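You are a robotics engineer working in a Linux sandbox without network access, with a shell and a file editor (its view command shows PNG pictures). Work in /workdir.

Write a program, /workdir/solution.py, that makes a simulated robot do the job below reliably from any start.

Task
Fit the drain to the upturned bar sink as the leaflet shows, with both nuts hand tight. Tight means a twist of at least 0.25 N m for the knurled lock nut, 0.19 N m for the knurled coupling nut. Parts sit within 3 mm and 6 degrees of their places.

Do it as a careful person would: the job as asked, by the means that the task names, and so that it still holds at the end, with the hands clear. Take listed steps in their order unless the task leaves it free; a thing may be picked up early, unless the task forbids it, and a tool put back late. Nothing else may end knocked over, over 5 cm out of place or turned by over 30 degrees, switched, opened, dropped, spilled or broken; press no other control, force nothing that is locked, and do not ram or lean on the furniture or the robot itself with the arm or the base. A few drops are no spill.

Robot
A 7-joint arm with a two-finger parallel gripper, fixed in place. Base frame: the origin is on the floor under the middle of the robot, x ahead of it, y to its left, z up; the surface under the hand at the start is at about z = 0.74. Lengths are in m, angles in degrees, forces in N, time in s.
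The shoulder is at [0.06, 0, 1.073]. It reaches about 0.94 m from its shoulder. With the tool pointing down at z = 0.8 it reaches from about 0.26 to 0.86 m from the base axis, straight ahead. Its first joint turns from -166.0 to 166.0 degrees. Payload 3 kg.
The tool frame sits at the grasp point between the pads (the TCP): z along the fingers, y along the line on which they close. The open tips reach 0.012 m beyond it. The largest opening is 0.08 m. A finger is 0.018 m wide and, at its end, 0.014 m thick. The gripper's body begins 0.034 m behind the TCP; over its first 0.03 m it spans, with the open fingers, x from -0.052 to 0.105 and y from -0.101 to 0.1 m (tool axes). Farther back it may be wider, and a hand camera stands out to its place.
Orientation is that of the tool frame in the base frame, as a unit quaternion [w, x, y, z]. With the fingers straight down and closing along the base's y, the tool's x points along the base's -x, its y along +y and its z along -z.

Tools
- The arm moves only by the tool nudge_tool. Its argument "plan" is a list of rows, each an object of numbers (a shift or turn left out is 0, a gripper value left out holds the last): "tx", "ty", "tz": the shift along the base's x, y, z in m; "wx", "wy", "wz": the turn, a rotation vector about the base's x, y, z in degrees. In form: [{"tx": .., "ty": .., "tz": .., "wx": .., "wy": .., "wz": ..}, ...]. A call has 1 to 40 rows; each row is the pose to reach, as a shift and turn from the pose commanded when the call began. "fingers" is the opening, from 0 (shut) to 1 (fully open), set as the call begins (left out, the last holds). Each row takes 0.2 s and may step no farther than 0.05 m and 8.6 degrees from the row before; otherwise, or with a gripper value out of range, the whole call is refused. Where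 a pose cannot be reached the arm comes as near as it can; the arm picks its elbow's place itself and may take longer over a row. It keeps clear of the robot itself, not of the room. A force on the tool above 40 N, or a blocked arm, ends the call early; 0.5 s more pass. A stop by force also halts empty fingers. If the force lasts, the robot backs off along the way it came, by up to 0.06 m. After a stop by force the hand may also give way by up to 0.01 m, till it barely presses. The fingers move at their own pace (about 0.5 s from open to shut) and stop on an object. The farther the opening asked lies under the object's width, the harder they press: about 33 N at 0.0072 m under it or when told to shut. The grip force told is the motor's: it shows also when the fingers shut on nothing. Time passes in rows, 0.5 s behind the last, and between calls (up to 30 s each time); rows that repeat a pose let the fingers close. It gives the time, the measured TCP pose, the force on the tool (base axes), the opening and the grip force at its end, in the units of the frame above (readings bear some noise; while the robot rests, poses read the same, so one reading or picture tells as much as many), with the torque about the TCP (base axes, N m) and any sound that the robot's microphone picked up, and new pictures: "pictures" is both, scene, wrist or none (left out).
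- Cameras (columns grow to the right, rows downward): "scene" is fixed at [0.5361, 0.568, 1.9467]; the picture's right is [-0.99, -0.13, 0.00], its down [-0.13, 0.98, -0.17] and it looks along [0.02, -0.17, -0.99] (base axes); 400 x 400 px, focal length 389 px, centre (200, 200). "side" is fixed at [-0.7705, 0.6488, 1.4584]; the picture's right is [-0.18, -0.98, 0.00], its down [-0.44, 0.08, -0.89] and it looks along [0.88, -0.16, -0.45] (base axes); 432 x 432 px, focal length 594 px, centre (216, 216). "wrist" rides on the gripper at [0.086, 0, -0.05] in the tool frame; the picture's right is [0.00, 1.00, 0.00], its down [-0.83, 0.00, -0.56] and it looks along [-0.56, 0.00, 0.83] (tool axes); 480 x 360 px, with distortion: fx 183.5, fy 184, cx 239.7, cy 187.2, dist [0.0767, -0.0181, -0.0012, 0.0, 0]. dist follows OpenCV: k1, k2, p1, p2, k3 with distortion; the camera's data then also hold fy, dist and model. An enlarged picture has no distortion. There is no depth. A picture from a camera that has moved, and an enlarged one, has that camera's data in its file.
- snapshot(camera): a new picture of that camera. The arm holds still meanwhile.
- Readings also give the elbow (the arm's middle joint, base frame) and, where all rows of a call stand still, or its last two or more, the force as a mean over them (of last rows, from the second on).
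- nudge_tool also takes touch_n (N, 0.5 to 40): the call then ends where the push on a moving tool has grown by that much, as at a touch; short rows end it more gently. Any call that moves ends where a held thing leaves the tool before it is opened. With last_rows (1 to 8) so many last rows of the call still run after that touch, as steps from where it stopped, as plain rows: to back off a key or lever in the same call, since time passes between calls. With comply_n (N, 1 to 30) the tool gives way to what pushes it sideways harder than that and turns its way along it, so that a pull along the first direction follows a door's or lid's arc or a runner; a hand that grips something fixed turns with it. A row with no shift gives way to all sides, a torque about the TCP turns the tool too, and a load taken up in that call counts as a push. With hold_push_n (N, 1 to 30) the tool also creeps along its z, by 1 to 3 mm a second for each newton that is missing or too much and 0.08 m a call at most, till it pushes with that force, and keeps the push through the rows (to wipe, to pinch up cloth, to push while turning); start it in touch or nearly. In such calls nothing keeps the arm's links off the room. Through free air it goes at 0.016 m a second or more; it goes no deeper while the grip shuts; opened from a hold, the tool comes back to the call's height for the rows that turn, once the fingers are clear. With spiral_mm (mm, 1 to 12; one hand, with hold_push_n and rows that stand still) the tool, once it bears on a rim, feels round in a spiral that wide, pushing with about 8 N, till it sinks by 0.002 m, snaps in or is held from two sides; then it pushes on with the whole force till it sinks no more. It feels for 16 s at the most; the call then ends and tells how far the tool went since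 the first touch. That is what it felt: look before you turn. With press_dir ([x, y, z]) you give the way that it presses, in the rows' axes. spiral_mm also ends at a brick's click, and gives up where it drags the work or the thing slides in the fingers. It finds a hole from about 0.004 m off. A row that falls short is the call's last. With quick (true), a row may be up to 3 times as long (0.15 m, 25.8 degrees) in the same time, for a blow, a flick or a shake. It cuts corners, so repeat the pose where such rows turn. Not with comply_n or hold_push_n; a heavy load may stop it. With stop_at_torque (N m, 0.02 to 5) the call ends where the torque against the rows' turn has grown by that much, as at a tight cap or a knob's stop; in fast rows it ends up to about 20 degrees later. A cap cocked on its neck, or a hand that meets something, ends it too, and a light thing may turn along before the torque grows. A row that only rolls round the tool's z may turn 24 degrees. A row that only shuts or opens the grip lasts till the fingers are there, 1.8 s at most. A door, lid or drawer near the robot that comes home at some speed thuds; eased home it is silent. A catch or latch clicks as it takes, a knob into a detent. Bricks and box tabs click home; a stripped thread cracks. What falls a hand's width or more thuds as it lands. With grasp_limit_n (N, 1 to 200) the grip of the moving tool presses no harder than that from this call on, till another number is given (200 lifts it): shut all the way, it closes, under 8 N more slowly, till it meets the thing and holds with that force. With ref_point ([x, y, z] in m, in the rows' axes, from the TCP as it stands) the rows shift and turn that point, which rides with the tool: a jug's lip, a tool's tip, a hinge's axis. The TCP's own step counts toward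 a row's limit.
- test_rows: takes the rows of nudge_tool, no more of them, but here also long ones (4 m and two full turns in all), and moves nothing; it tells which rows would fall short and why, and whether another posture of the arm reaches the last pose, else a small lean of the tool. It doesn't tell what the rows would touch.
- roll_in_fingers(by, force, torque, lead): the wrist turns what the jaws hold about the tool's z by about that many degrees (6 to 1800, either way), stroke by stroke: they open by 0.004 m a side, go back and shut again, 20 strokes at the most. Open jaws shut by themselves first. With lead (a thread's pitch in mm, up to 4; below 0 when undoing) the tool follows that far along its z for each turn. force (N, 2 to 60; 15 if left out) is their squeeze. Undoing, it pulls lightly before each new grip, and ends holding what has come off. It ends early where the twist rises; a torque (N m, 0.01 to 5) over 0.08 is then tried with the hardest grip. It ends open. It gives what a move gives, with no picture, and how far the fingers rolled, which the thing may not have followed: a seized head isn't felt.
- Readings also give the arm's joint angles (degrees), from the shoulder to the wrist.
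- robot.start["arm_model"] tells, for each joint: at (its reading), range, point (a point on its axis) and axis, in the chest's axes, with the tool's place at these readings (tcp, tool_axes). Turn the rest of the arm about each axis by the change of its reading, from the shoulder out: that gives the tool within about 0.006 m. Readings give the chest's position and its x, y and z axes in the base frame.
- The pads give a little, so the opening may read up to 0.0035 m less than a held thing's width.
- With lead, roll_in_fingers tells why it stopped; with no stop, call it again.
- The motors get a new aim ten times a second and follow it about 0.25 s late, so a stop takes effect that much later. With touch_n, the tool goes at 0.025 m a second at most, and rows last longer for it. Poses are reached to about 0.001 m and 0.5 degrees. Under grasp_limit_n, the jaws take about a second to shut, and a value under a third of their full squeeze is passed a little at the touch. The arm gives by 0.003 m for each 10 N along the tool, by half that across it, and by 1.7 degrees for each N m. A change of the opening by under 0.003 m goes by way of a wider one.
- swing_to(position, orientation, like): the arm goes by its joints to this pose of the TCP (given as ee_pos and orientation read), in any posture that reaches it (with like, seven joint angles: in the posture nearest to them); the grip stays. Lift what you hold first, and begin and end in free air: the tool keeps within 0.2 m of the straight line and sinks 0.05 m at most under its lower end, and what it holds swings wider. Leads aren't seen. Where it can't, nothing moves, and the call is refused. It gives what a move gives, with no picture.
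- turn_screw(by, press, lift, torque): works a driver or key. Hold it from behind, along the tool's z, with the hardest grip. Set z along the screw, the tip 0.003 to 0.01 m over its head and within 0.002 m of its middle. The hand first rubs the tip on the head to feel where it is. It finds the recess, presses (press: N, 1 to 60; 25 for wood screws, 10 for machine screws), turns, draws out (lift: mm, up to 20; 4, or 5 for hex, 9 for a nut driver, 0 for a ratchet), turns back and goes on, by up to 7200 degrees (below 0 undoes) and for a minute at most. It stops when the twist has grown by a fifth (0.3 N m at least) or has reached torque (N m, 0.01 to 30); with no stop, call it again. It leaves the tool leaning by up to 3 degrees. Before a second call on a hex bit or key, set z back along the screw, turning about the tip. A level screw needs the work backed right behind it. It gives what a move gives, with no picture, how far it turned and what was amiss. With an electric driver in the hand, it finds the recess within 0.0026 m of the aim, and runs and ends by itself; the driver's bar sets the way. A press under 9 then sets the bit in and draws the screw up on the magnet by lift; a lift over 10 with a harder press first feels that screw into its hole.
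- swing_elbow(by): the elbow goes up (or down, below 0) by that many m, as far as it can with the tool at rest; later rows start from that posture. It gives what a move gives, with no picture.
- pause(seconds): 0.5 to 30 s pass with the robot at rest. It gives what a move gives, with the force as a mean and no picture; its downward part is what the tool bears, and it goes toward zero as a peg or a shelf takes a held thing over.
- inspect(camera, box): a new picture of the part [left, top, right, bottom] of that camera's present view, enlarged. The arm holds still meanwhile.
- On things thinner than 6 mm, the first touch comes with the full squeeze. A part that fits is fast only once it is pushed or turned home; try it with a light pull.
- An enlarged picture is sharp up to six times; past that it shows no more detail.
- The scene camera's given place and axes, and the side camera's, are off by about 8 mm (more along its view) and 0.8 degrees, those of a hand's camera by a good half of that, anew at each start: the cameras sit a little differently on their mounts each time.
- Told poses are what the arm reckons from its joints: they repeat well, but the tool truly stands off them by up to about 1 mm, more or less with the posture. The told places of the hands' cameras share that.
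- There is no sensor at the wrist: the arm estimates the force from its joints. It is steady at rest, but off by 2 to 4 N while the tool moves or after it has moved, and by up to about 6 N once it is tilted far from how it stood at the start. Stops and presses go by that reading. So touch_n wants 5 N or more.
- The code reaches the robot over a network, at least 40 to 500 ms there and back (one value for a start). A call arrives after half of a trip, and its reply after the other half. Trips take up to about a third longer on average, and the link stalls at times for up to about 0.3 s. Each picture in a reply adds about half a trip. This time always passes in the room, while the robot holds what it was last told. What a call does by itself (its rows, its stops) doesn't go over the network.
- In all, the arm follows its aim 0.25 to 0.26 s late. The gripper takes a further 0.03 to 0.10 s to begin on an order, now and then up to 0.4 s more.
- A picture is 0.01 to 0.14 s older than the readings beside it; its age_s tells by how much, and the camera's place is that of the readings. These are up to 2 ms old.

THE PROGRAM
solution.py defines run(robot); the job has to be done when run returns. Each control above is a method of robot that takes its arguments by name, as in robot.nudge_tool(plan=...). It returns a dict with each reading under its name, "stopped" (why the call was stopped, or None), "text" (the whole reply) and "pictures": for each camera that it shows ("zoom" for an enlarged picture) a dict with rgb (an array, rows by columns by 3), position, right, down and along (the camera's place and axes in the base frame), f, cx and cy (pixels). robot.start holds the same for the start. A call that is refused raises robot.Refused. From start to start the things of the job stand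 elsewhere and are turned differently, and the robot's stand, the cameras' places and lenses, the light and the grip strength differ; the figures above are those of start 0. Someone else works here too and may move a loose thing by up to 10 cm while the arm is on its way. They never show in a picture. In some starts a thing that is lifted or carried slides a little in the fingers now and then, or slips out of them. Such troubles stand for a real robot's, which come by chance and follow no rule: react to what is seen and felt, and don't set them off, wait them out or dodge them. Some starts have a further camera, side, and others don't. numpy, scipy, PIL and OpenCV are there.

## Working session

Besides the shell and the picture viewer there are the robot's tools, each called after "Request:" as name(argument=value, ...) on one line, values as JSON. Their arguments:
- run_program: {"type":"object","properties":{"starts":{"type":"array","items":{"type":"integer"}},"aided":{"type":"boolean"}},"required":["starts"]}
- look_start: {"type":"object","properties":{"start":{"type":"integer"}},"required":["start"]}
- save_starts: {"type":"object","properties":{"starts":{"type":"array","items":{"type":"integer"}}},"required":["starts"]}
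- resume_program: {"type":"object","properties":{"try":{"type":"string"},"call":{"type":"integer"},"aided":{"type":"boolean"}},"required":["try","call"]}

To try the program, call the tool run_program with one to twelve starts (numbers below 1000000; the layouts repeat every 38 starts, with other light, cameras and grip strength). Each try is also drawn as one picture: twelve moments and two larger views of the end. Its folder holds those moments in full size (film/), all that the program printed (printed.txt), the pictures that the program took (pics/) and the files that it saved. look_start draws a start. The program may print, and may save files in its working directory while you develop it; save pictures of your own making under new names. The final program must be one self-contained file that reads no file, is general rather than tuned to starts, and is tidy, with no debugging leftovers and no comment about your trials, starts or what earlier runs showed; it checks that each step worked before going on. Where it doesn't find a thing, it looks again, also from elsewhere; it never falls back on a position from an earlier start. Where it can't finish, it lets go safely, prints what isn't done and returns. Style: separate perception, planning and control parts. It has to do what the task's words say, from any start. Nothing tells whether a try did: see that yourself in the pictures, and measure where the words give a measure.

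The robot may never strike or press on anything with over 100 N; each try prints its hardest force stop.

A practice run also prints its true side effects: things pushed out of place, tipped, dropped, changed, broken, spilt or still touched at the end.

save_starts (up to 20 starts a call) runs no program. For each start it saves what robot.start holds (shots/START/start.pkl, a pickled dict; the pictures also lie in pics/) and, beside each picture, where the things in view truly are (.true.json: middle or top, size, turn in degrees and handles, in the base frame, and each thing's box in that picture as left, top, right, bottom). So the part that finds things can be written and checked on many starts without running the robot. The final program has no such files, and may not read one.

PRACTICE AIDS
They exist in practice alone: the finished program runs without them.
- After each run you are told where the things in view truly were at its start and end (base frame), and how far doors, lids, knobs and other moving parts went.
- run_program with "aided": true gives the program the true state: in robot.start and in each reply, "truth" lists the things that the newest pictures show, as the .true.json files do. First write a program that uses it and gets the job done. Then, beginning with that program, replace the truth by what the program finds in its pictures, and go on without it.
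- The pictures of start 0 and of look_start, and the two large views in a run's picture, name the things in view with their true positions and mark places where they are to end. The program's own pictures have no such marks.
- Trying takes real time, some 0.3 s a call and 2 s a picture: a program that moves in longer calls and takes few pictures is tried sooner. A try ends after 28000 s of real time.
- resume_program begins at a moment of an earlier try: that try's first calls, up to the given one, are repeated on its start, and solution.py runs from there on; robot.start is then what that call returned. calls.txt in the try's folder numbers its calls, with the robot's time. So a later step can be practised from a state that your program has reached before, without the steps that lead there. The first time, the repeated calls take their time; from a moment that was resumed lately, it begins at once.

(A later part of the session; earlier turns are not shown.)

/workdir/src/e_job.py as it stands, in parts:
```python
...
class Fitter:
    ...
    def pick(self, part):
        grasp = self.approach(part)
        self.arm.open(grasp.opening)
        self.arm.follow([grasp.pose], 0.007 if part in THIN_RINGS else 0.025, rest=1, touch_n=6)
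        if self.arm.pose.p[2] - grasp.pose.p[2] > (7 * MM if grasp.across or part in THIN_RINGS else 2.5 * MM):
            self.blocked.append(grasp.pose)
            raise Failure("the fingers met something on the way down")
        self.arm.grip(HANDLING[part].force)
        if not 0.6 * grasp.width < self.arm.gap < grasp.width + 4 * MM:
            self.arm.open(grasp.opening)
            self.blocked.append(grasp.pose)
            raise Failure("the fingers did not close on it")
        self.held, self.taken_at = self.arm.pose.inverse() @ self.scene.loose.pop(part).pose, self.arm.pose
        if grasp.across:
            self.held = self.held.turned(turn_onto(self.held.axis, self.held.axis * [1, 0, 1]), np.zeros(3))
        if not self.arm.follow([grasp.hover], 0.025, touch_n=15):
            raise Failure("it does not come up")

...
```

View /workdir/runs/052_start117/film.png

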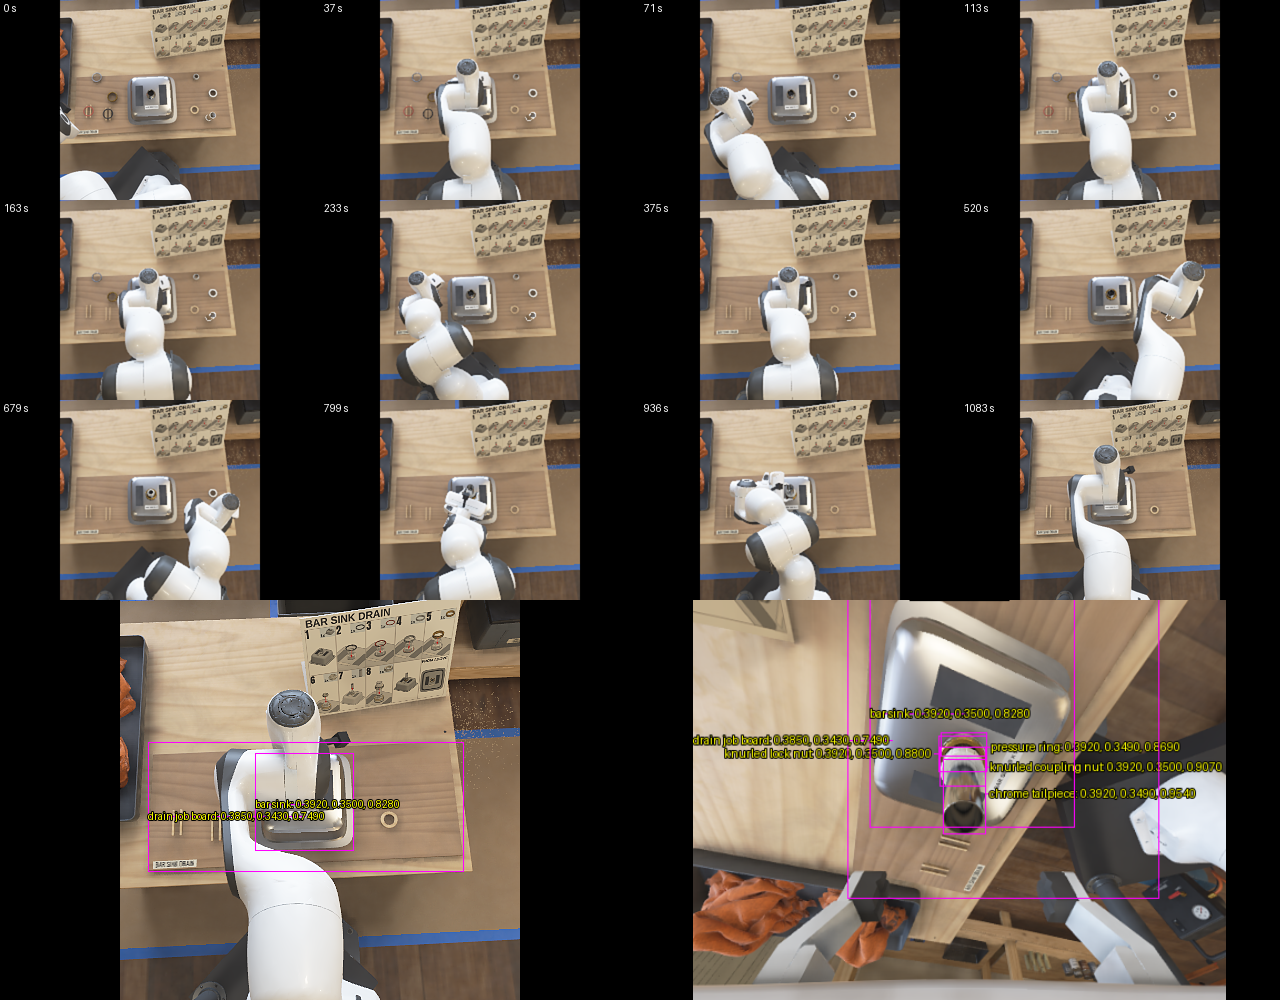

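```bash
cd /workdir && for d in runs/05[0-2]_start*; do echo -n "${d#runs/} "; grep -m1 -B3 "grasp_limit_n" $d/log.txt | grep "touch_n': 6" | sed 's/.*p\[/p[/' | cut -c1-140; done; sed -n 1,260p src/c_plan.py
```

```text
050_start74 p[246.9 510.5 769.3] F[-1.4  0.4 -0.8] Mz-0.04 g10.9/0.2 j3 5 stopped in row 22: the force on the tool changed by as much as was asked; the 
050_start75 p[226.9 518.9 769.1] F[-1.   0.4 -1.2] Mz0.07 g11.4/0.0 j3 9 stopped in row 22: the force on the tool changed by as much as was asked; the c
050_start76 p[262.7 625.9 770. ] F[ 0.9 -1.1  2. ] Mz0.02 g10.7/0.0 j3 -5 stopped in row 22: the force on the tool changed by as much as was asked; the 
050_start77 p[262.6 697.3 769.5] F[-0.5  1.8  1.9] Mz-0.16 g11.6/0.1 j3 13 stopped in row 21: the force on the tool changed by as much as was asked; the
050_start78 p[211.7 612.9 769.8] F[ 0.9 -0.4  2.1] Mz-0.13 g11.0/0.0 j3 13 stopped in row 22: the force on the tool changed by as much as was asked; the
050_start82 p[246.4 510.6 769.7] F[ 0.1 -0.4  0.6] Mz-0.16 g10.8/0.1 j3 14 stopped in row 20: the force on the tool changed by as much as was asked; the
050_start83 p[106.4 572.9 769.2] F[ 1.  -1.4  0.1] Mz-0.04 g11.1/0.1 j3 2 stopped in row 22: the force on the tool changed by as much as was asked; the 
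050_start84 p[106.7 503.6 769.2] F[-1.4  1.8  1.9] Mz0.12 g10.6/0.1 j3 -1 stopped in row 21: the force on the tool changed by as much as was asked; the 
050_start88 p[140.9 610.1 769.4] F[-1.1 -0.6  1.4] Mz0.13 g11.2/0.0 j3 19 stopped in row 22: the force on the tool changed by as much as was asked; the 
050_start90 p[154.6 523.8 769.7] F[0.6 0.2 0.9] Mz0.09 g10.8/0.0 j3 7 stopped in row 22: the force on the tool changed by as much as was asked; the comm
050_start91 p[175.4 645.7 769.2] F[-0.8  0.1  0. ] Mz0.17 g11.2/0.0 j3 6 stopped in row 23: the force on the tool changed by as much as was asked; the c
050_start92 p[142.1 539.2 768.6] F[ 0.7 -2.5 -0.4] Mz-0.07 g11.0/0.1 j3 -9 stopped in row 21: the force on the tool changed by as much as was asked; the
051_start100 p[246.8 579.5 769.4] F[-0.6 -0.4  1.5] Mz0.05 g10.9/0.0 j3 10 stopped in row 23: the force on the tool changed by as much as was asked; the 
051_start101 p[175.9 576.8 770.1] F[-1.1 -0.9  0.5] Mz0.25 g11.3/0.1 j3 16 stopped in row 21: the force on the tool changed by as much as was asked; the 
051_start102 p[142.1 541.2 769.8] F[ 0.5 -0.3 -0.4] Mz-0.01 g11.4/0.0 j3 -0 stopped in row 20: the force on the tool changed by as much as was asked; the
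051_start103 p[141.5 540.3 769.6] F[-1.1 -0.2  1.4] Mz-0.06 g11.1/0.1 j3 12 stopped in row 22: the force on the tool changed by as much as was asked; the
051_start104 p[298.3 589.  769.3] F[-1.2  0.8 -0.7] Mz0.02 g11.3/0.1 j3 14 stopped in row 22: the force on the tool changed by as much as was asked; the 
051_start105 p[263.9 625.9 769.4] F[ 0.  -0.5 -1.8] Mz0.16 g11.0/0.1 j3 3 stopped in row 21: the force on the tool changed by as much as was asked; the c
051_start106 p[106.7 573.8 769.4] F[-0.4 -1.2  1.3] Mz-0.06 g10.8/0.1 j3 14 stopped in row 22: the force on the tool changed by as much as was asked; the
051_start107 p[106.4 573.7 769.5] F[2.3 2.7 0.7] Mz0.02 g10.9/0.0 j3 -6 stopped in row 23: the force on the tool changed by as much as was asked; the com
051_start108 p[227.8 591.1 769.1] F[-0.3  0.   1.6] Mz-0.06 g11.1/0.0 j3 -2 stopped in row 21: the force on the tool changed by as much as was asked; the
051_start109 p[247.1 650.6 770. ] F[ 0.9 -1.6  1.3] Mz0.31 g10.9/0.1 j3 13 stopped in row 23: the force on the tool changed by as much as was asked; the 
051_start110 p[247.6 579.1 769.8] F[-0.5 -1.8  0.1] Mz0.03 g11.6/0.1 j3 25 stopped in row 20: the force on the tool changed by as much as was asked; the 
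051_start111 p[177.3 577.5 769.4] F[-2.9  1.5 -0.6] Mz0.23 g10.8/0.1 j3 26 stopped in row 22: the force on the tool changed by as much as was asked; the 
052_start101 p[175.8 577.  769.8] F[-1.5 -1.2 -0.1] Mz-0.02 g11.3/0.2 j3 4 stopped in row 22: the force on the tool changed by as much as was asked; the 
052_start112 p[247.3 509.8 769.1] F[ 0.5  0.2 -0.5] Mz-0.19 g11.0/0.1 j3 8 stopped in row 22: the force on the tool changed by as much as was asked; the 
052_start113 p[176.  506.1 769. ] F[ 0.9 -2.   0.7] Mz-0.09 g11.3/0.1 j3 5 stopped in row 21: the force on the tool changed by as much as was asked; the 
052_start114 p[211.4 613.6 769.5] F[ 0.5 -1.5  0.4] Mz0.22 g10.9/0.0 j3 4 stopped in row 21: the force on the tool changed by as much as was asked; the c
052_start115 p[261.8 697.5 769.8] F[-0.5 -1.5 -0.1] Mz0.01 g10.9/0.2 j3 7 stopped in row 22: the force on the tool changed by as much as was asked; the c
052_start116 p[212.6 614.3 769.7] F[ 0.9 -0.5 -0.1] Mz0.0 g11.6/0.3 j3 18 stopped in row 22: the force on the tool changed by as much as was asked; the c
052_start117 p[142.1 470.  769.6] F[-1.3 -1.5  0.7] Mz0.02 g10.8/0.1 j3 0 stopped in row 22: the force on the tool passed its limit at 40 N (the readings
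052_start118 p[210.6 543.5 769.4] F[0.8 1.1 2.2] Mz0.03 g11.2/0.1 j3 -8 stopped in row 21: the force on the tool changed by as much as was asked; the com
052_start119 p[175.2 646.2 768.8] F[-1.4  1.8 -0.2] Mz-0.04 g10.6/0.1 j3 14 stopped in row 23: the force on the tool changed by as much as was asked; the
052_start120 p[246.  510.2 769.2] F[-0.2 -0.2  0.9] Mz0.14 g11.3/0.1 j3 6 stopped in row 21: the force on the tool changed by as much as was asked; the c
052_start121 p[106.7 573.2 769.4] F[-1.1  1.2  1.4] Mz0.12 g11.0/0.0 j3 7 stopped in row 22: the force on the tool changed by as much as was asked; the c
052_start122 p[154.7 522.5 769.4] F[-1.7  1.7 -0.8] Mz0.06 g11.2/0.1 j3 0 stopped in row 21: the force on the tool changed by as much as was asked; the c
# ======================================================================================
# Planning
# ======================================================================================

def hand_axes(yaw, lean=0.0):
    """The tool's axes with the hand camera facing yaw and the fingers leaning forward that way."""
    return turn(yaw * UP) @ turn([0, -lean, 0]) @ np.diag([-1.0, 1.0, -1.0])


class Kinematics:
    """The arm's joints, from the model that the robot gives of itself."""
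    MARGIN = 4.0

    def __init__(self, start):
        model, chest = start["arm_model"], np.array(start["chest position"])
        self.at = np.array(model["at"], float)
        self.low, self.high = np.array(model["range"], float).T + [[self.MARGIN], [-self.MARGIN]]
        self.points = np.array(model["point"]) + chest
        self.axes = unit(model["axis"])
        tool_axes = Rotation.from_matrix(np.array(model["tool_axes"]).T).as_matrix()
        self.tool = Pose(np.array(model["tcp"]) + chest, tool_axes)
        self.shoulder = self.points[1]

    def forward(self, joints):
        """The tool's pose, and a point on each joint's axis with that axis."""
        rotations = turn(self.axes * (joints - self.at)[:, None])
        link, points, axes = upright(np.zeros(3)), [], []
        for point, axis, rotation in zip(self.points, self.axes, rotations):
            points.append(link.to_world(point))
            axes.append(link.R @ axis)
            link = link @ Pose(point - rotation @ point, rotation)
        return link @ self.tool, np.array(points), np.array(axes)

    def solve(self, pose, like):
        """Joint angles near like that reach the pose with the elbow up, or None."""
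        joints = np.array(like, float)
        low = np.maximum(self.low, [-360, -360, -360, 31, -360, -360, -360])
        for count in range(60):
            tool, points, axes = self.forward(joints)
            error = np.r_[pose.p - tool.p, 0.3 * np.radians(rotvec_of(pose.R @ tool.R.T))]
            if np.linalg.norm(error) < 0.3 * MM and count > 4:
                return joints
            jacobian = np.vstack([np.cross(axes, tool.p - points).T, 0.3 * axes.T])
            jacobian[:, (joints <= low) | (joints >= self.high)] *= 0.2
            inverse = jacobian.T @ np.linalg.inv(jacobian @ jacobian.T + 2e-4 * np.eye(6))
            ease = np.zeros(7)
            ease[2] = -0.5 * np.radians(joints[2]) * (count < 12)
            step = np.degrees(inverse @ error + ease - inverse @ (jacobian @ ease))
            joints = np.clip(joints + step * min(1, 20 / (np.abs(step).max() + 1e-9)), low, self.high)
        return None

    def posture(self, pose):
        """The plain posture for a pose: elbow up, forearm toward the wrist. None if out of reach."""
        wrist = pose.p - 0.21 * pose.axis
        first = azimuth(wrist - self.shoulder)
        yaw = azimuth(np.cross(pose.R[:, 1], UP))
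        last = wrap(first - yaw + 45) - 45
        return self.solve(pose, [first, 25, 0, 100, 0, 55, np.clip(last, self.low[6], self.high[6])])


class Scene:
    """What stands where. The bench's frame is the sink's first, with y away from the robot."""
    BOARD = np.array([[-440, -180], [440, 160]]) * MM
    TABLE = np.array([[-800, -225], [455, 500]]) * MM
    TILE = 0.06

    def __init__(self, sink):
        self.sink = sink
        self.bench = sink if sink.R[:, 1] @ sink.p > 0 else sink.turned(turn(180 * UP), sink.p)
        self.board_z = sink.p[2] - SINK.HEIGHT
        self.over_parts = self.board_z + TAILPIECE.height + 0.015
        self.loose = {}
        self.fitted = {}
        self.rails = []

    def on_axis(self, part, foot):
        """The pose of a part on the spud's axis with its foot that high over the mouth."""
        return upright(self.sink.p + (foot + part.height / 2) * UP)

    def foot(self, part, pose):
        """How high over the spud's mouth the middle of the part's foot is."""
        return pose.p[2] - part.height / 2 - self.sink.p[2]

    def is_at_spud(self, pose):
        return apart(pose.p, self.sink.p) < 0.018

    def is_under_mouth(self, part, pose):
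        return pose.p[2] + part.extent(pose.axis[2]) < self.sink.p[2]

    def note_fitted(self, part, pose):
        self.fitted[part] = self.sink.inverse() @ pose

    def note(self, sighting):
        """Takes a sighting of a loose part in place of those that it contradicts."""
        part, place = sighting.shape, sighting.pose.p
        self.loose = {shape: old for shape, old in self.loose.items() if not clash(old, sighting)}
        self.loose[part] = sighting
        raised = abs(place[2] - part.height / 2 - self.board_z - RAILS_HEIGHT) < 3.5 * MM
        if part in THIN_RINGS and raised and tilt(part, sighting.pose) < 5:
            self.rails = [pose for pose in self.rails if apart(pose.p, place) > 0.03]
            self.rails.append(Pose(flat(place) + self.board_z * UP, self.bench.R))

    def things(self, but=()):
        everything = [(part, seen.pose) for part, seen in self.loose.items()] + [(RAILS, pose) for pose in self.rails]
        everything += [(part, self.sink @ pose) for part, pose in self.fitted.items()]
        return [(shape, pose) for shape, pose in everything if shape not in but]

    def within(self, points, bounds, margin=0.0):
        q = self.bench.to_local(points)[..., :2]
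        return ((q > bounds[0] + margin) & (q < bounds[1] - margin)).all(axis=-1)

    def screens(self, *but):
        """What may hide other things from a camera."""
        return [(SINK, self.sink)] + [(s, p) for s, p in self.things(but) if s is TAILPIECE or s in self.fitted]

    def ground(self, points):
        """The height of the surface under the points."""
        out = np.abs(self.sink.to_local(points)[..., :2]).max(axis=-1)
        z = np.where(self.within(points, self.BOARD), self.board_z, self.board_z - SINK.BOARD_THICKNESS)
        z = np.where(out < 141 * MM, self.board_z + 2 * MM, z)
        return np.where(out < 100 * MM, self.sink.p[2] - SINK.SPUD_HEIGHT, z)

    def floor(self, middle, half):
        """Points spread over the bench round the sink, within half of the middle."""
        points = self.sink.to_world(lattice((0.7, 0.4, 0), self.TILE))
        out = np.abs(self.sink.to_local(points)[:, :2]).max(axis=1)
        points = points[(out > 0.15) & self.within(points, self.TABLE, -self.TILE / 2)]
        points = points[np.abs((points - middle) @ self.bench.R)[:, :2].max(axis=1) < half + self.TILE / 2]
        return np.c_[points[:, :2], self.ground(points)]

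    def chart(self, middle, half, earlier_sink):
        """A fine grid on the ground round the middle, and where its points lay when the sink had the earlier pose."""
        steps = np.arange(-half, half, 1.5 * MM)
        points = middle + np.stack(np.meshgrid(steps, steps, [0]), axis=-1)[:, :, 0] @ self.bench.R.T
        points[..., 2] = self.ground(points)
        on_sink = points[..., 2:] > self.board_z + MM
        return points, np.where(on_sink, earlier_sink.to_world(self.sink.to_local(points)), points)

    def leaflet_foot(self):
        """How near the leaflet may stand, in the bench's y: behind the board, and behind any part that lies there."""
        ends = [self.bench.to_local(seen.pose.p) + [0, part.extent(self.bench.R[:, 1] @ seen.pose.axis), 0]
                for part, seen in self.loose.items()]
        return max([0.19] + [y for x, y, _ in ends if x > -0.03])

    def room(self, points, but=()):
        """The least distance of the points from all that stands up from the ground."""
        q, b = self.sink.to_local(points), self.bench.to_local(points)
        over_top, off_axis = q[:, 2] + SINK.SPUD_HEIGHT, np.hypot(q[:, 0], q[:, 1])
        corner = np.abs(q[:, :2]) - (0.079 - 0.11 * np.minimum(over_top, 0))[:, None]
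        height = points[:, 2] - self.board_z
        bowl = np.where(over_top < -2 * MM, outside(*corner.T) - 0.025, np.inf)
        spud = np.minimum(outside(off_axis - 0.019, q[:, 2]), outside(off_axis - 0.023, q[:, 2] + 0.024))
        leaflet = outside(0.9 * (self.leaflet_foot() + 0.45 * height - b[:, 1]), -0.03 - b[:, 0], height - 0.3)
        tray = outside(b[:, 0] + 0.5, height - 0.07)
        others = [shape.distance(pose.to_local(points)) for shape, pose in self.things(but)]
        return float(np.min([bowl, spud, leaflet, tray] + others))

    def headroom(self, points):
        return float((points[:, 2] - self.ground(points)).min())


BODY_POINTS = np.vstack([block.surface(7 * MM) for block in BODY_BLOCKS[:-1]] + [BODY_BLOCKS[-1].surface(15 * MM)])


@functools.lru_cache(maxsize=64)
def finger_points(gap):
    return np.vstack([block.surface(4 * MM) for block in finger_blocks(gap)])


def hand_points(gap):
    return np.vstack([BODY_POINTS, finger_points(gap)])


def tip_depth(lean):
    """How far under the grasp point the fingertips reach when the hand leans."""
    return TIP * np.cos(np.radians(lean)) + 9.5 * MM * abs(np.sin(np.radians(lean)))


@dataclass
class Grasp:
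    pose: Pose
    width: float
    opening: float
    hover: Pose
    across: bool


class Planner:
    """Chooses the hand's poses and the ways between them."""
    WRIST_REACH = 0.712
    SPINS = np.arange(-105, 196, 15)
    SLIDE = 0.06
    LEANS = (0, 8, -8, 15, -15, 22, -22, 30, -30, -38, -46, -54, -62)

    def __init__(self, kinematics, scene):
        self.kinematics, self.scene = kinematics, scene
        self.shoulder = kinematics.shoulder

    def bearing(self, point):
        return azimuth(point - self.shoulder)

    def polar(self, pose):
        """A hand's pose as its radius, bearing, height, spin from that bearing, and tip."""
        level = pose.R @ hand_axes(0).T
        yaw = np.degrees(2 * np.arctan2(*Rotation.from_matrix(level).as_quat()[2:]))
        bearing = self.bearing(pose.p)
        return np.r_[apart(pose.p, self.shoulder), bearing, pose.p[2], wrap(yaw - bearing - 45) + 45,
                     rotvec_of(turn(-yaw * UP) @ level)[:2]]

    def from_polar(self, polar):
        radius, bearing, z, spin, *tip = polar
        return Pose(flat(self.shoulder) + radius * heading(bearing) + z * UP,
                    turn((bearing + spin) * UP) @ turn([*tip, 0]) @ hand_axes(0))

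    def spin(self, pose):
        return self.polar(pose)[3]

    def wrist(self, pose):
        """About where the middle of the wrist is."""
        flange = pose.p - 0.207 * pose.axis
        out = flange - self.shoulder
        return flange - 0.088 * unit(out - (out @ pose.axis) * pose.axis)

    def overreach(self, pose):
        """How much farther from the shoulder the wrist would have to be than it easily goes."""
        return max(0.0, np.linalg.norm(self.wrist(pose) - self.shoulder) - self.WRIST_REACH)

    def within_reach(self, pose):
        """The pose, drawn in toward the robot as far as the arm's reach asks."""
        for _ in range(4):
            pose = pose.shifted(-self.overreach(pose) * heading(self.bearing(pose.p)))
        return pose

    def reaches(self, pose):
        """Whether the arm gets there with its links clear of the scene."""
        joints = self.kinematics.posture(pose) if self.overreach(pose) < 0.012 else None
        if joints is None:
            return False
        points = self.kinematics.forward(joints)[1]
        return self.clears_links(np.vstack([np.linspace(points[3], points[5], 8), pose.p - 0.207 * pose.axis]))

    def clears_links(self, middles):
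        """Whether there is room for the arm's thick links round these points."""
        over_bowl = SINK.BOWL.distance(self.scene.sink.to_local(middles)).min()
        return min(self.scene.room(middles), self.scene.headroom(middles), over_bowl) > 0.07

    def clearance(self, poses, points, but=()):
        return min(min(self.scene.room(q, but), self.scene.headroom(q)) for q in (p.to_world(points) for p in poses))

    def between(self, start, goal):
        a, b = self.polar(start), self.polar(goal)
        change = np.abs(b - a)
        length = np.linalg.norm([change[0], np.radians(change[1]) * max(a[0], b[0]), change[2]])
        turned = np.linalg.norm([b[1] + b[3] - a[1] - a[3], *change[4:]])
        count = int(max(length / 0.03, turned / 7)) + 1
        return [self.from_polar(a + (b - a) * k / count) for k in range(1, count)] + [goal]

    def route(self, start, goal, points):
        """Poses from start to goal that keep the points (tool frame) clear: up, round and down."""
        least = min(self.clearance([start, goal], points), 4 * MM) - MM
```

```bash
cd /workdir && sed -n 260,492p src/c_plan.py; sed -n 1,95p src/d_control.py; sed -n 50,62p runs/052_start117/log.txt | cut -c1-400
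```

```text
        least = min(self.clearance([start, goal], points), 4 * MM) - MM
        near = apart(start.p, goal.p) < 0.03 and np.linalg.norm(rotvec_of(goal.R @ start.R.T)) < 20
        if near and self.clearance(self.between(start, goal), points) > least:
            return self.between(start, goal)
        for z in np.arange(min(start.p[2], goal.p[2]), 1.3, 0.015):
            a, b = (self.within_reach(p.shifted((z - p.p[2]) * UP)) if z > p.p[2] else p for p in (start, goal))
            across = [a] + [self.within_reach(pose) for pose in self.between(a, b)[:-1]] + [b]
            lowest = min(pose.to_world(points)[:, 2].min() for pose in across)
            if (lowest > self.scene.over_parts and self.clearance(across, points) > 0.018
                    and self.clears_links(np.array([self.wrist(pose) for pose in across]))):
                up, down = self.between(start, a), self.between(b, goal)
                if self.clearance(up + down, points) > least:
                    return up + across[1:] + down
        raise NoWay("there is no clear way")

    def lookout(self, start, target, height, merit):
        """A pose that high over the target for the hand camera. merit tells how good a pose's view is (0 to 1)."""
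        options, points = [], hand_points(FULL_GAP)
        for spin in (0, 45, -45, 90, -90, 135, 180):
            yaw = self.bearing(target) + spin
            pose = Pose(target + height * UP + (0.064 - 0.45 * height) * heading(yaw), hand_axes(yaw))
            while self.clearance([self.within_reach(pose)], points) < 0.025:
                pose = pose.shifted(0.01 * UP)
            pose = self.within_reach(pose)
            cost = (5 * (1 - merit(pose)) + np.linalg.norm(pose.p - target) / height
                    + abs(spin) / 400 + abs(spin - self.spin(start)) / 600)
            options.append((cost, pose))
        return self.first_reached(options, lambda pose: [pose], "there is no place to look from")

    def first_reached(self, options, poses_of, trouble):
        for _, option in sorted(options, key=lambda option: option[0]):
            if all(self.reaches(pose) for pose in poses_of(option)):
                return option
        raise NoWay(trouble)

    def grasps_from_above(self, part, pose):
        """Ways to take a part by its upper end, each with its cost. The soft gasket is taken by its wall.

        A thin ring that lies flat on the ground is only caught by the whole edge of the fingertips, so with no lean.
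        """
        handling = HANDLING[part]
        axis = np.sign(pose.axis[2]) * pose.axis if abs(pose.axis[2]) < np.cos(np.radians(5)) else UP
        wall = part.radius - handling.width / 2
        grips = [(0, -wall, 6 * MM), (0, wall, 6 * MM)] if part is GASKET else [(0, 0, 14 * MM), (0.7, 0, 7 * MM)]
        grounded = part in THIN_RINGS and pose.p[2] - part.height / 2 - self.scene.ground(pose.p) < 3 * MM
        for spin, lean, (cost, aside, play) in itertools.product(self.SPINS, [0] if grounded else self.LEANS, grips):
            R = turn_onto(UP, axis) @ hand_axes(self.bearing(pose.p) + spin, lean)
            hand = Pose(pose.p + (handling.toe + tip_depth(lean) - part.height / 2) * axis + aside * R[:, 1], R)
            hover = hand.shifted((part.height - handling.toe + 0.022) * axis)
            yield cost + abs(lean) / 10, Grasp(hand, handling.width, handling.width + play, hover, False)

    def grasps_across(self, part, pose):
        """Ways to take a part that lies on its side or hangs on the spud, each with its cost."""
        width = HANDLING[part].width if part is TAILPIECE else 2 * part.radius
        holds = [(0, 23 * MM), (1.5, 5 * MM), (9, -22 * MM)] if part is TAILPIECE else [(0, 0.0)]
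        for yaw, lean, play, (cost, along) in itertools.product(
                azimuth(pose.axis) + np.array([0, 180, 12, -12, 168, 192]), self.LEANS, (16 * MM, 8 * MM), holds):
            hold = pose.to_world(along * UP)
            ground = max(pose.p[2] - part.depth(pose.axis), self.scene.ground(hold))
            hand = Pose(flat(hold) + max(hold[2], ground + tip_depth(lean) + 1.5 * MM) * UP, hand_axes(yaw, lean))
            cost += abs(lean) / 30 + 10 * abs(pose.axis @ hand.R[:, 1]) + (16 * MM - play) / 0.008
            yield cost, Grasp(hand, width, width + play, hand.shifted((part.radius + 0.03) * UP), True)

    def tilt_left(self, part, pose, hand):
        """The least tilt that the hand, holding the part like that, can give it close over the board."""
        leans = np.radians(np.arange(-79, 41) if part is TAILPIECE else np.arange(-58, 31))
        x, _, z = pose.axis @ hand.R
        upward = -x * np.sin(leans) - z * np.cos(leans)
        return np.degrees(np.arccos(min(1.0, (np.abs(upward) if part in WIDE_RINGS else upward).max())))

    def grasp(self, start, part, pose, shunned=()):
        """The best way to take the part. shunned: hand poses that have not worked."""
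        options = []
        hangs = part in WIDE_RINGS and self.scene.is_at_spud(pose) and tilt(part, pose) > 15
        ways = self.grasps_across if hangs or lies_on_its_side(part, pose) else self.grasps_from_above
        for cost, grasp in ways(part, pose):
            hand, spin = grasp.pose, self.spin(grasp.pose)
            body_room = self.clearance([hand], BODY_POINTS) if self.overreach(hand) < 0.012 else 0
            blocks = sum(abs(hand.R[:, 1] @ other.R[:, 1]) > 0.9 and apart(hand.p, other.p) < 0.06 for other in shunned)
            if body_room < 4 * MM or blocks > 2:
                continue
            fingers = hand.to_world(finger_points(grasp.opening))
            buried = max(0.0, -self.scene.headroom(fingers))
            room = self.scene.room(fingers + buried * UP, (part, RAILS) if part is GASKET else (part,))
            cost += (abs(spin - 30) / 150 + abs(spin - self.spin(start)) / 300 + self.overreach(hand) / 0.003
                     + 3 * max(0, 1 - room / 0.007) + 4 * max(0, 1 - body_room / 0.022) + 4 * blocks + buried / 0.002)
            if has_toppled(part, pose):
                cost += np.clip(self.tilt_left(part, pose, hand) - 8, 0, 20 if part is TAILPIECE else 180) / 2.5
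            if room > 0.5 * MM and buried < 9 * MM:
                options.append((cost, grasp))
        return self.first_reached(options, lambda grasp: [grasp.pose, grasp.hover], "there is no way to take it")

    def slides(self, part, pose):
        """The directions in which a part can slide that far, each with the cost of the place that it comes to."""
        frame, scene = pose.to_world(part.frame()), self.scene
        level, least = scene.ground(frame), min(scene.room(frame, (part,)), 4 * MM) - MM
        for yaw in np.r_[azimuth(scene.sink.R[:, 0]) + np.arange(0, 360, 30), azimuth(pose.axis), azimuth(-pose.axis)]:
            way = heading(yaw)
            swept = np.vstack([frame + share * self.SLIDE * way for share in (1 / 3, 2 / 3, 1)])
            end = pose.p + self.SLIDE * way
            if (scene.room(swept, [part]) > least and scene.within(end, Scene.TABLE, 0.035)
                    and scene.ground(end) > level.min() - 3 * MM and scene.ground(swept).max() < level.max() + MM):
                crowding = max(0.0, 0.1 - scene.room(end[None], (part,)))
                yield (crowding + 2 * max(0.0, apart(end, self.shoulder) - 0.6)) / 0.02, way

    def shoving(self, part, pose, shunned=()):
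        """The open hand's way to slide a part that it cannot take to a better place, with one finger.

        The finger goes into a ring that lies flat, and behind anything else. shunned: hand poses tried before.
        """
        scene, fingers, options = self.scene, finger_points(FULL_GAP), []
        hollow = part in WIDE_RINGS and not has_toppled(part, pose)
        for (cost, way), aside in itertools.product(self.slides(part, pose), [0] if hollow else [0, -9 * MM, 9 * MM]):
            first = 8 * MM if hollow else -part.extent(-way @ pose.axis) - 18 * MM
            stations = np.linspace(first, first + self.SLIDE + 8 * MM, 4)
            tips = flat(pose.p) + aside * np.cross(UP, way) + stations[:, None] * way
            cost += abs(aside) / 0.009
            tips[:, 2] = min(scene.ground(np.vstack([tips, pose.p])).max(), pose.p[2]) + MM
            for spin, lean, side in itertools.product(self.SPINS, self.LEANS[:10], (-1, 1)):
                R = hand_axes(self.bearing(pose.p) + spin, lean)
                finger = flat(R @ [0, side * (FULL_GAP / 2 + 7 * MM), TIP]) - tip_depth(lean) * UP
                hands = [Pose(tip - finger, R) for tip in tips]
                strain = max(self.overreach(hands[0]), self.overreach(hands[-1]))
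                if strain > 5 * MM or scene.room(hands[0].to_world(fingers), [part] if hollow else []) < 3 * MM:
                    continue
                room = min(self.clearance(hands[::3], BODY_POINTS),
                           *(scene.room(hand.to_world(fingers), [part]) for hand in hands))
                if room > 4 * MM and self.clearance(hands, fingers, [part]) > -4 * MM:
                    over = hands[0].shifted((2 * part.depth(pose.axis) + 0.025) * UP)
                    tried = sum(apart(over.p, other.p) < 0.02 for other in shunned)
                    options.append((cost + 4 * max(0, 1 - room / 0.022) + strain / 0.003 + abs(lean) / 30 + 3 * tried,
                                    [over] + hands))
        return self.first_reached(options, list, "there is no way to take it or to shove it to a better place")

    def stands(self, part, held, gap):
        """The leans and heights at which the hand can set the held part on the ground, the most upright first.

        A tube that would fall over again is rather laid down flat, to be taken better from there.
        """
        stands = []
        for lean in range(-79, 41, 2):
            hand = Pose(np.zeros(3), hand_axes(0, lean))
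            rest, left = part.depth((hand @ held).axis) - (hand @ held).p[2], tilt(part, hand @ held)
            height = max(rest, MM - hand.to_world(finger_points(gap))[:, 2].min(),
                         6 * MM - hand.to_world(BODY_POINTS)[:, 2].min())
            if height < rest + 5 * MM:
                stands.append((16 + abs(left - 90) if part is TAILPIECE and left > 16 else left, lean, height))
        return [stand[1:] for stand in sorted(stands)]

    def setting_up(self, start, part, held, gap):
        """The hand's pose that sets a toppled part on a free spot of the board, as upright as the hand can lean."""
        scene, points, options = self.scene, hand_points(gap + 0.012), []
        stands = list(enumerate(self.stands(part, held, gap)[:18:3]))
        for spot in scene.floor(start.p, 0.8):
            crowding, radius = max(0.0, 0.11 - scene.room(spot[None] + 0.02 * UP)), apart(spot, self.shoulder)
            if not scene.within(spot, Scene.BOARD, 0.05) or crowding > 0.05 or radius > 0.76:
                continue
            for (rank, (lean, height)), swing in itertools.product(stands, (0, -30, 30, -60, -90)):
                hand = Pose(spot + height * UP, hand_axes(self.bearing(spot) + (165 if lean < 0 else 15) + swing, lean))
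                room = scene.room(hand.to_world(points))
                if room > 0.02:
                    options.append((10 * rank + apart(spot, start.p) / 0.15 + abs(swing) / 60 + max(0, 2 - room / 0.03)
                                    + crowding / 0.015 + max(0.0, 0.58 - radius) / 0.04, hand))
        return self.first_reached(options, lambda hand: [hand], "there is no free spot to set it up")

    def presenting(self, part, held, axes, target):
        """The hand's pose, with about those axes, that has the held part upright at the target."""
        axes = turn_onto(top_side(part, Pose(target, axes) @ held), UP) @ axes
        return Pose(target - axes @ held.p, axes)

    def lowest_foot(self, part, held, axes, gap):
        """How far down the axis the hand can take the part's foot."""
        handling, fingers = HANDLING[part], finger_points(gap)
        for foot in np.arange(handling.seat - 1.5 * MM, handling.entry + 0.015, MM):
            hand = self.presenting(part, held, axes, self.scene.on_axis(part, foot).p)
            if self.clearance([hand], fingers) > 0.5 * MM and self.clearance([hand], BODY_POINTS) > 3 * MM:
                return foot
        return np.inf

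    def placing(self, start, part, held, gap):
        """The hand's axes for setting the held part on the spud."""
        handling, options = HANDLING[part], []
        level = self.presenting(part, held, start.R, self.scene.sink.p)
        for spin in self.SPINS:
            axes = turn((spin - self.spin(level)) * UP) @ level.R
            foot = self.lowest_foot(part, held, axes, gap)
            if np.isfinite(foot):
                poses = [self.presenting(part, held, axes, self.scene.on_axis(part, z).p)
                         for z in (foot, handling.entry + 0.045)]
                options.append((foot / 0.003 + abs(spin - 20) / 100 + abs(spin - self.spin(start)) / 150, poses))
        return self.first_reached(options, list, "there is no way to set it on")[0].R

    def on_nut(self, part, middle, turned, back=0.0):
        """The hand on a nut that it has turned by that angle, or drawn back from there.

        The lock nut is taken from above. The tailpiece stands over the coupling nut, so that is taken from the side.
        """
        middle, yaw = middle - PITCH * turned / 360 * UP, self.bearing(middle) - turned
        if part is LOCK_NUT:
            return Pose(middle + (7.5 * MM + back) * UP, hand_axes(yaw + 105))
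        return Pose(middle - (3 * MM + back) * heading(yaw - 25) + 3 * MM * UP, hand_axes(yaw + 155, -79))

    def stroke(self, part, middle):
        """The first and last angle of the longest stroke on the nut that the arm can make."""
        for length in range(LONGEST_STROKE[part], 45, -10):
            for first in (0, 10, -10, 20, 30):
                if all(self.reaches(self.on_nut(part, middle, first + share * length)) for share in (0, 0.5, 1)):
                    return first, first + length
        raise NoWay("the hand cannot get round it")

    def levelling(self, start, part, pose):
        """The hand's way to take a ring across where it is caught on the spud's mouth, and to turn it level."""
        mouth, axis, options = self.scene.sink.p, top_side(part, pose), []
        for yaw, lean in itertools.product(azimuth(axis) + np.array([0, 180]), self.LEANS):
            hand = Pose(pose.p, hand_axes(yaw, lean))
            hand = hand.shifted(-4 * MM * hand.axis)
            level = hand.turned(turn_onto(axis, UP), pose.p).shifted(mouth - 0.013 * UP - pose.p)
            if self.clearance([hand, level], BODY_POINTS) > 3 * MM:
                cost = angle_between(hand.axis + level.axis, -UP) / 10 + abs(self.spin(hand) - self.spin(start)) / 150
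                options.append((cost, [hand.shifted(0.05 * UP), hand, level]))
        return self.first_reached(options, list, "there is no way to get it off the spud's mouth")

    def pressing(self, part, pose, gap):
        """The hand's way to push the high side of a ring that hangs on the spud outward and down, with one finger."""
        mouth, high = self.scene.sink.p, -unit(flat(top_side(part, pose)))
        bearing = self.bearing(mouth)
        axes = hand_axes(bearing + wrap(2 * (azimuth(high) + 90 - bearing - 20)) / 2 + 20)
        caught = SINK.SHOULDER + part.height
        stations = [(20.3 * MM, 8 * MM), (20.3 * MM, caught), (24.2 * MM, caught - 4.5 * MM),
                    (24.2 * MM, max(HANDLING[part].seat + part.height, -0.042))]
        return [Pose(mouth + (radius - gap / 2) * high + (tips + TIP) * UP, axes) for radius, tips in stations]


# ======================================================================================
# Control
# ======================================================================================

class Arm:
    """Moves the hand and keeps the last readings."""
    ROW_TIME = 0.2
    MOST_ROWS = 36

    def __init__(self, robot):
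        self.robot = robot
        self.kinematics = Kinematics(robot.start)
        self.read(robot.start)
        self.aim = self.pose

    def read(self, reply):
        w, x, y, z = reply["orientation"]
        self.pose = Pose(np.array(reply["ee_pos"], float), Rotation.from_quat([x, y, z, w]).as_matrix())
        self.joints = np.array(reply["joint angles"], float)
        self.gap, self.twist = reply["finger_gap"], reply["moment"][2]
        self.stopped, self.text = reply["stopped"], reply.get("text", "")

    def call(self, tool, **arguments):
        try:
            self.read(getattr(self.robot, tool)(**arguments))
        except self.robot.Refused as refusal:
            raise Failure(f"the robot refused: {refusal}") from None
        if "left the tool" in self.text:
            self.aim = self.pose
            raise Slip("it slipped out of the fingers")

    def nudge(self, poses, **options):
        """Runs one row to each pose. Returns whether the last was reached."""
        names = ("tx", "ty", "tz", "wx", "wy", "wz")
        rows = [np.r_[pose.p - self.aim.p, rotvec_of(pose.R @ self.aim.R.T)] for pose in poses]
        self.call("nudge_tool", plan=[dict(zip(names, map(float, row))) for row in rows], **options)
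        reached = not self.stopped and "out of reach" not in self.text
        self.aim = poses[-1] if reached else self.pose
        return reached

    def follow(self, waypoints, speed=0.2, spin=40.0, rest=0, **options):
        """Goes through the poses in straight lines. Returns whether nothing stopped it."""
        path, last = [], self.aim
        for goal in waypoints:
            shift, rotvec = goal.p - last.p, rotvec_of(goal.R @ last.R.T)
            duration = max(np.linalg.norm(shift) / speed, np.linalg.norm(rotvec) / spin, 1e-6)
            count = int(np.ceil(duration / self.ROW_TIME))
            path += [Pose(last.p + shift * k / count, turn(rotvec * k / count) @ last.R) for k in range(1, count + 1)]
            last = goal
        while path:
            rows = []
            while path and len(rows) < self.MOST_ROWS and np.linalg.norm(rotvec_of(path[0].R @ self.aim.R.T)) < 150:
                rows.append(path.pop(0))
            if not self.nudge(rows + rows[-1:] * (0 if path else rest), **options):
                return False
        return True

    def shift(self, by, speed=0.05, rest=0, **options):
        return self.follow([self.aim.shifted(by)], speed, rest=rest, **options)

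    def resync(self, share=1.0):
        """In free air: takes the measured pose for the commanded one."""
        self.aim = Pose(self.aim.p + share * (self.pose.p - self.aim.p),
                        turn(share * rotvec_of(self.pose.R @ self.aim.R.T)) @ self.aim.R)

    def make_up_miss(self):
        """In free air: goes the rest of the way, where a stop has left the commanded pose in doubt."""
        goal = self.aim
        if np.linalg.norm(goal.p - self.pose.p) > 1.6 * MM or np.linalg.norm(rotvec_of(goal.R @ self.pose.R.T)) > 1.2:
            self.hold_still(2)
            self.resync()
            self.follow([goal], 0.05, rest=2)

    def settle(self, pose, within=0.3 * MM):
        """Goes exactly to a pose close by. The arm ignores tiny steps, so each try comes in from above."""
        for _ in range(3):
            self.follow([pose.shifted(2 * MM * UP), pose], 0.05, rest=1)
            miss = apart(self.pose.p, pose.p)
            self.resync(0.6)
            if miss < within:
                break

    def raise_elbow(self):
        """In free air: brings back an elbow that has wandered sideways."""
        if abs(self.joints[2]) > 22:
            self.call("swing_elbow", by=0.2)
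            self.resync()

    def hold_still(self, rows=3, **options):
        return self.nudge([self.aim] * rows, **options)

    def mean_twist(self, count):
        """The torque about the upright, as the mean of that many readings at rest."""
        readings = []
        for _ in range(count):
   [78] nudge n8  p[142.2 470.5 869.2] F[-0.5 -0.9  2.1] Mz0.1 g79.9/0.0 j3 -1 
   [82] nudge n20 {'touch_n': 10} p[141.8 470.7 795.3] F[-0.7  1.  -0.6] Mz0.06 g79.9/0.1 j3 -0 
  #18 confirm 0.8s scale 4.4: rubber gasket fit 0.78 col 1.00 p[166.7 477.6 759.8] tilt 0.5
  grasp 1.2s polar [476.9  80.1 765.5  27.3   0.   -0. ] open 11 body 37
   [85] nudge n3 {'touch_n': 10} p[141.8 470.7 795.3] F[ 0.3  0.7 -0.2] Mz0.04 g79.9/0.2 j3 -0 
   [87] nudge n3 {'fingers': 0.14} p[142.  470.2 795.1] F[ 0.1 -0.7  2. ] Mz0.0 g10.8/0.1 j3 -0 
   [92] nudge n23 {'touch_n': 6} p[142.1 470.  769.6] F[-1.3 -1.5  0.7] Mz0.02 g10.8/0.1 j3 0 stopped in row 22: the force on the tool passed its limit at 40 N (the readings are from a
   [95] nudge n8 {'fingers': 0.0, 'grasp_limit_n': 15.0} p[142.2 470.2 769.5] F[-0.1 -1.1  1. ] Mz0.05 g5.8/16.1 j3 0 
   [97] nudge n6 {'touch_n': 15} p[142.  469.4 794.8] F[-1.8 -1.7  1.6] Mz0.03 g5.8/15.9 j3 0 
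  placing 1.1s polar [31.6 -0.  -0.5]
   [102] nudge n18  p[368.  356.2 930.4] F[-0.3  0.4  2. ] Mz0.05 g5.9/15.8 j3 -11 
  #19 check_hold 1.3s scale 5.6: rubber gasket fit 0.66 col 1.00 p[394.1 351.9 922. ] tilt 2.0
  check_hold 2.9s held [ -1.  -26.4   8.5] [ -0.4   1.9 -57.3]
```

```bash
cd /workdir && grep -B2 -A1 "passed its limit" runs/0{37,38,49,50,51,52}_start*/log.txt | cut -c1-230
```

```text
runs/038_start85/log.txt-   [96] nudge n3 {'touch_n': 10} p[141.7 609.1 793.8] F[ 0.  -0.2  1. ] Mz-0.18 g79.9/0.1 j3 5 
runs/038_start85/log.txt-   [98] nudge n3 {'fingers': 0.14} p[141.7 609.1 793.8] F[-0.4 -0.9  1.5] Mz-0.19 g10.8/0.0 j3 5 
runs/038_start85/log.txt:   [102] nudge n14 {'touch_n': 6} p[141.8 609.4 767.7] F[-0.5 -0.1 -0.3] Mz-0.16 g10.8/0.1 j3 5 stopped in row 14: the force on the tool passed its limit at 40 N (the readings are from a
runs/038_start85/log.txt-   [104] nudge n8 {'fingers': 0.0, 'grasp_limit_n': 15.0} p[141.6 609.4 767.6] F[ 0.5  0.8 -0.8] Mz-0.19 g5.8/14.6 j3 5 
--
runs/049_start72/log.txt-   [81] nudge n3 {'touch_n': 10} p[246.5 577.9 792.5] F[ 0.   0.8 -0.2] Mz0.12 g79.9/0.0 j3 23 
runs/049_start72/log.txt-   [83] nudge n3 {'fingers': 0.14} p[246.7 578.1 792.6] F[ 0.4  0.9 -0.7] Mz0.09 g11.6/0.1 j3 23 
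runs/049_start72/log.txt:   [86] nudge n14 {'touch_n': 6} p[246.5 578.9 768. ] F[0.3 1.4 0.4] Mz0.06 g11.6/0.0 j3 21 stopped in row 13: the force on the tool passed its limit at 40 N (the readings are from a
runs/049_start72/log.txt-   [89] nudge n8 {'fingers': 0.0, 'grasp_limit_n': 15.0} p[246.4 578.7 768. ] F[ 0.3  0.9 -0.4] Mz0.04 g5.7/14.2 j3 21 
--
runs/050_start88/log.txt-   [256] nudge n3  p[392.5 491.8 930.8] F[ 0.   1.2 -1. ] Mz-0.06 g55.3/24.9 j3 28 
runs/050_start88/log.txt-   [257] nudge n3  p[393.7 492.3 930.6] F[ 0.  -1.1 -0.2] Mz0.09 g55.3/25.4 j3 28 
runs/050_start88/log.txt:   [261] nudge n16 {'touch_n': 6} p[392.3 492.  900. ] F[ 1.7  0.7 -1.3] Mz0.03 g55.3/25.2 j3 27 stopped in row 15: the force on the tool passed its limit at 40 N (the readings are from a
runs/050_start88/log.txt-  lower 9.2s True foot -24.9
--
runs/052_start117/log.txt-   [85] nudge n3 {'touch_n': 10} p[141.8 470.7 795.3] F[ 0.3  0.7 -0.2] Mz0.04 g79.9/0.2 j3 -0 
runs/052_start117/log.txt-   [87] nudge n3 {'fingers': 0.14} p[142.  470.2 795.1] F[ 0.1 -0.7  2. ] Mz0.0 g10.8/0.1 j3 -0 
runs/052_start117/log.txt:   [92] nudge n23 {'touch_n': 6} p[142.1 470.  769.6] F[-1.3 -1.5  0.7] Mz0.02 g10.8/0.1 j3 0 stopped in row 22: the force on the tool passed its limit at 40 N (the readings are from a
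runs/052_start117/log.txt-   [95] nudge n8 {'fingers': 0.0, 'grasp_limit_n': 15.0} p[142.2 470.2 769.5] F[-0.1 -1.1  1. ] Mz0.05 g5.8/16.1 j3 0 
```

```bash
cd /workdir && sed -i 's/0.007 if part in THIN_RINGS else 0.025/0.005 if part in THIN_RINGS else 0.025/' src/e_job.py && bash dev/build.sh dev/dbg.py
```

```text
(no output)
```

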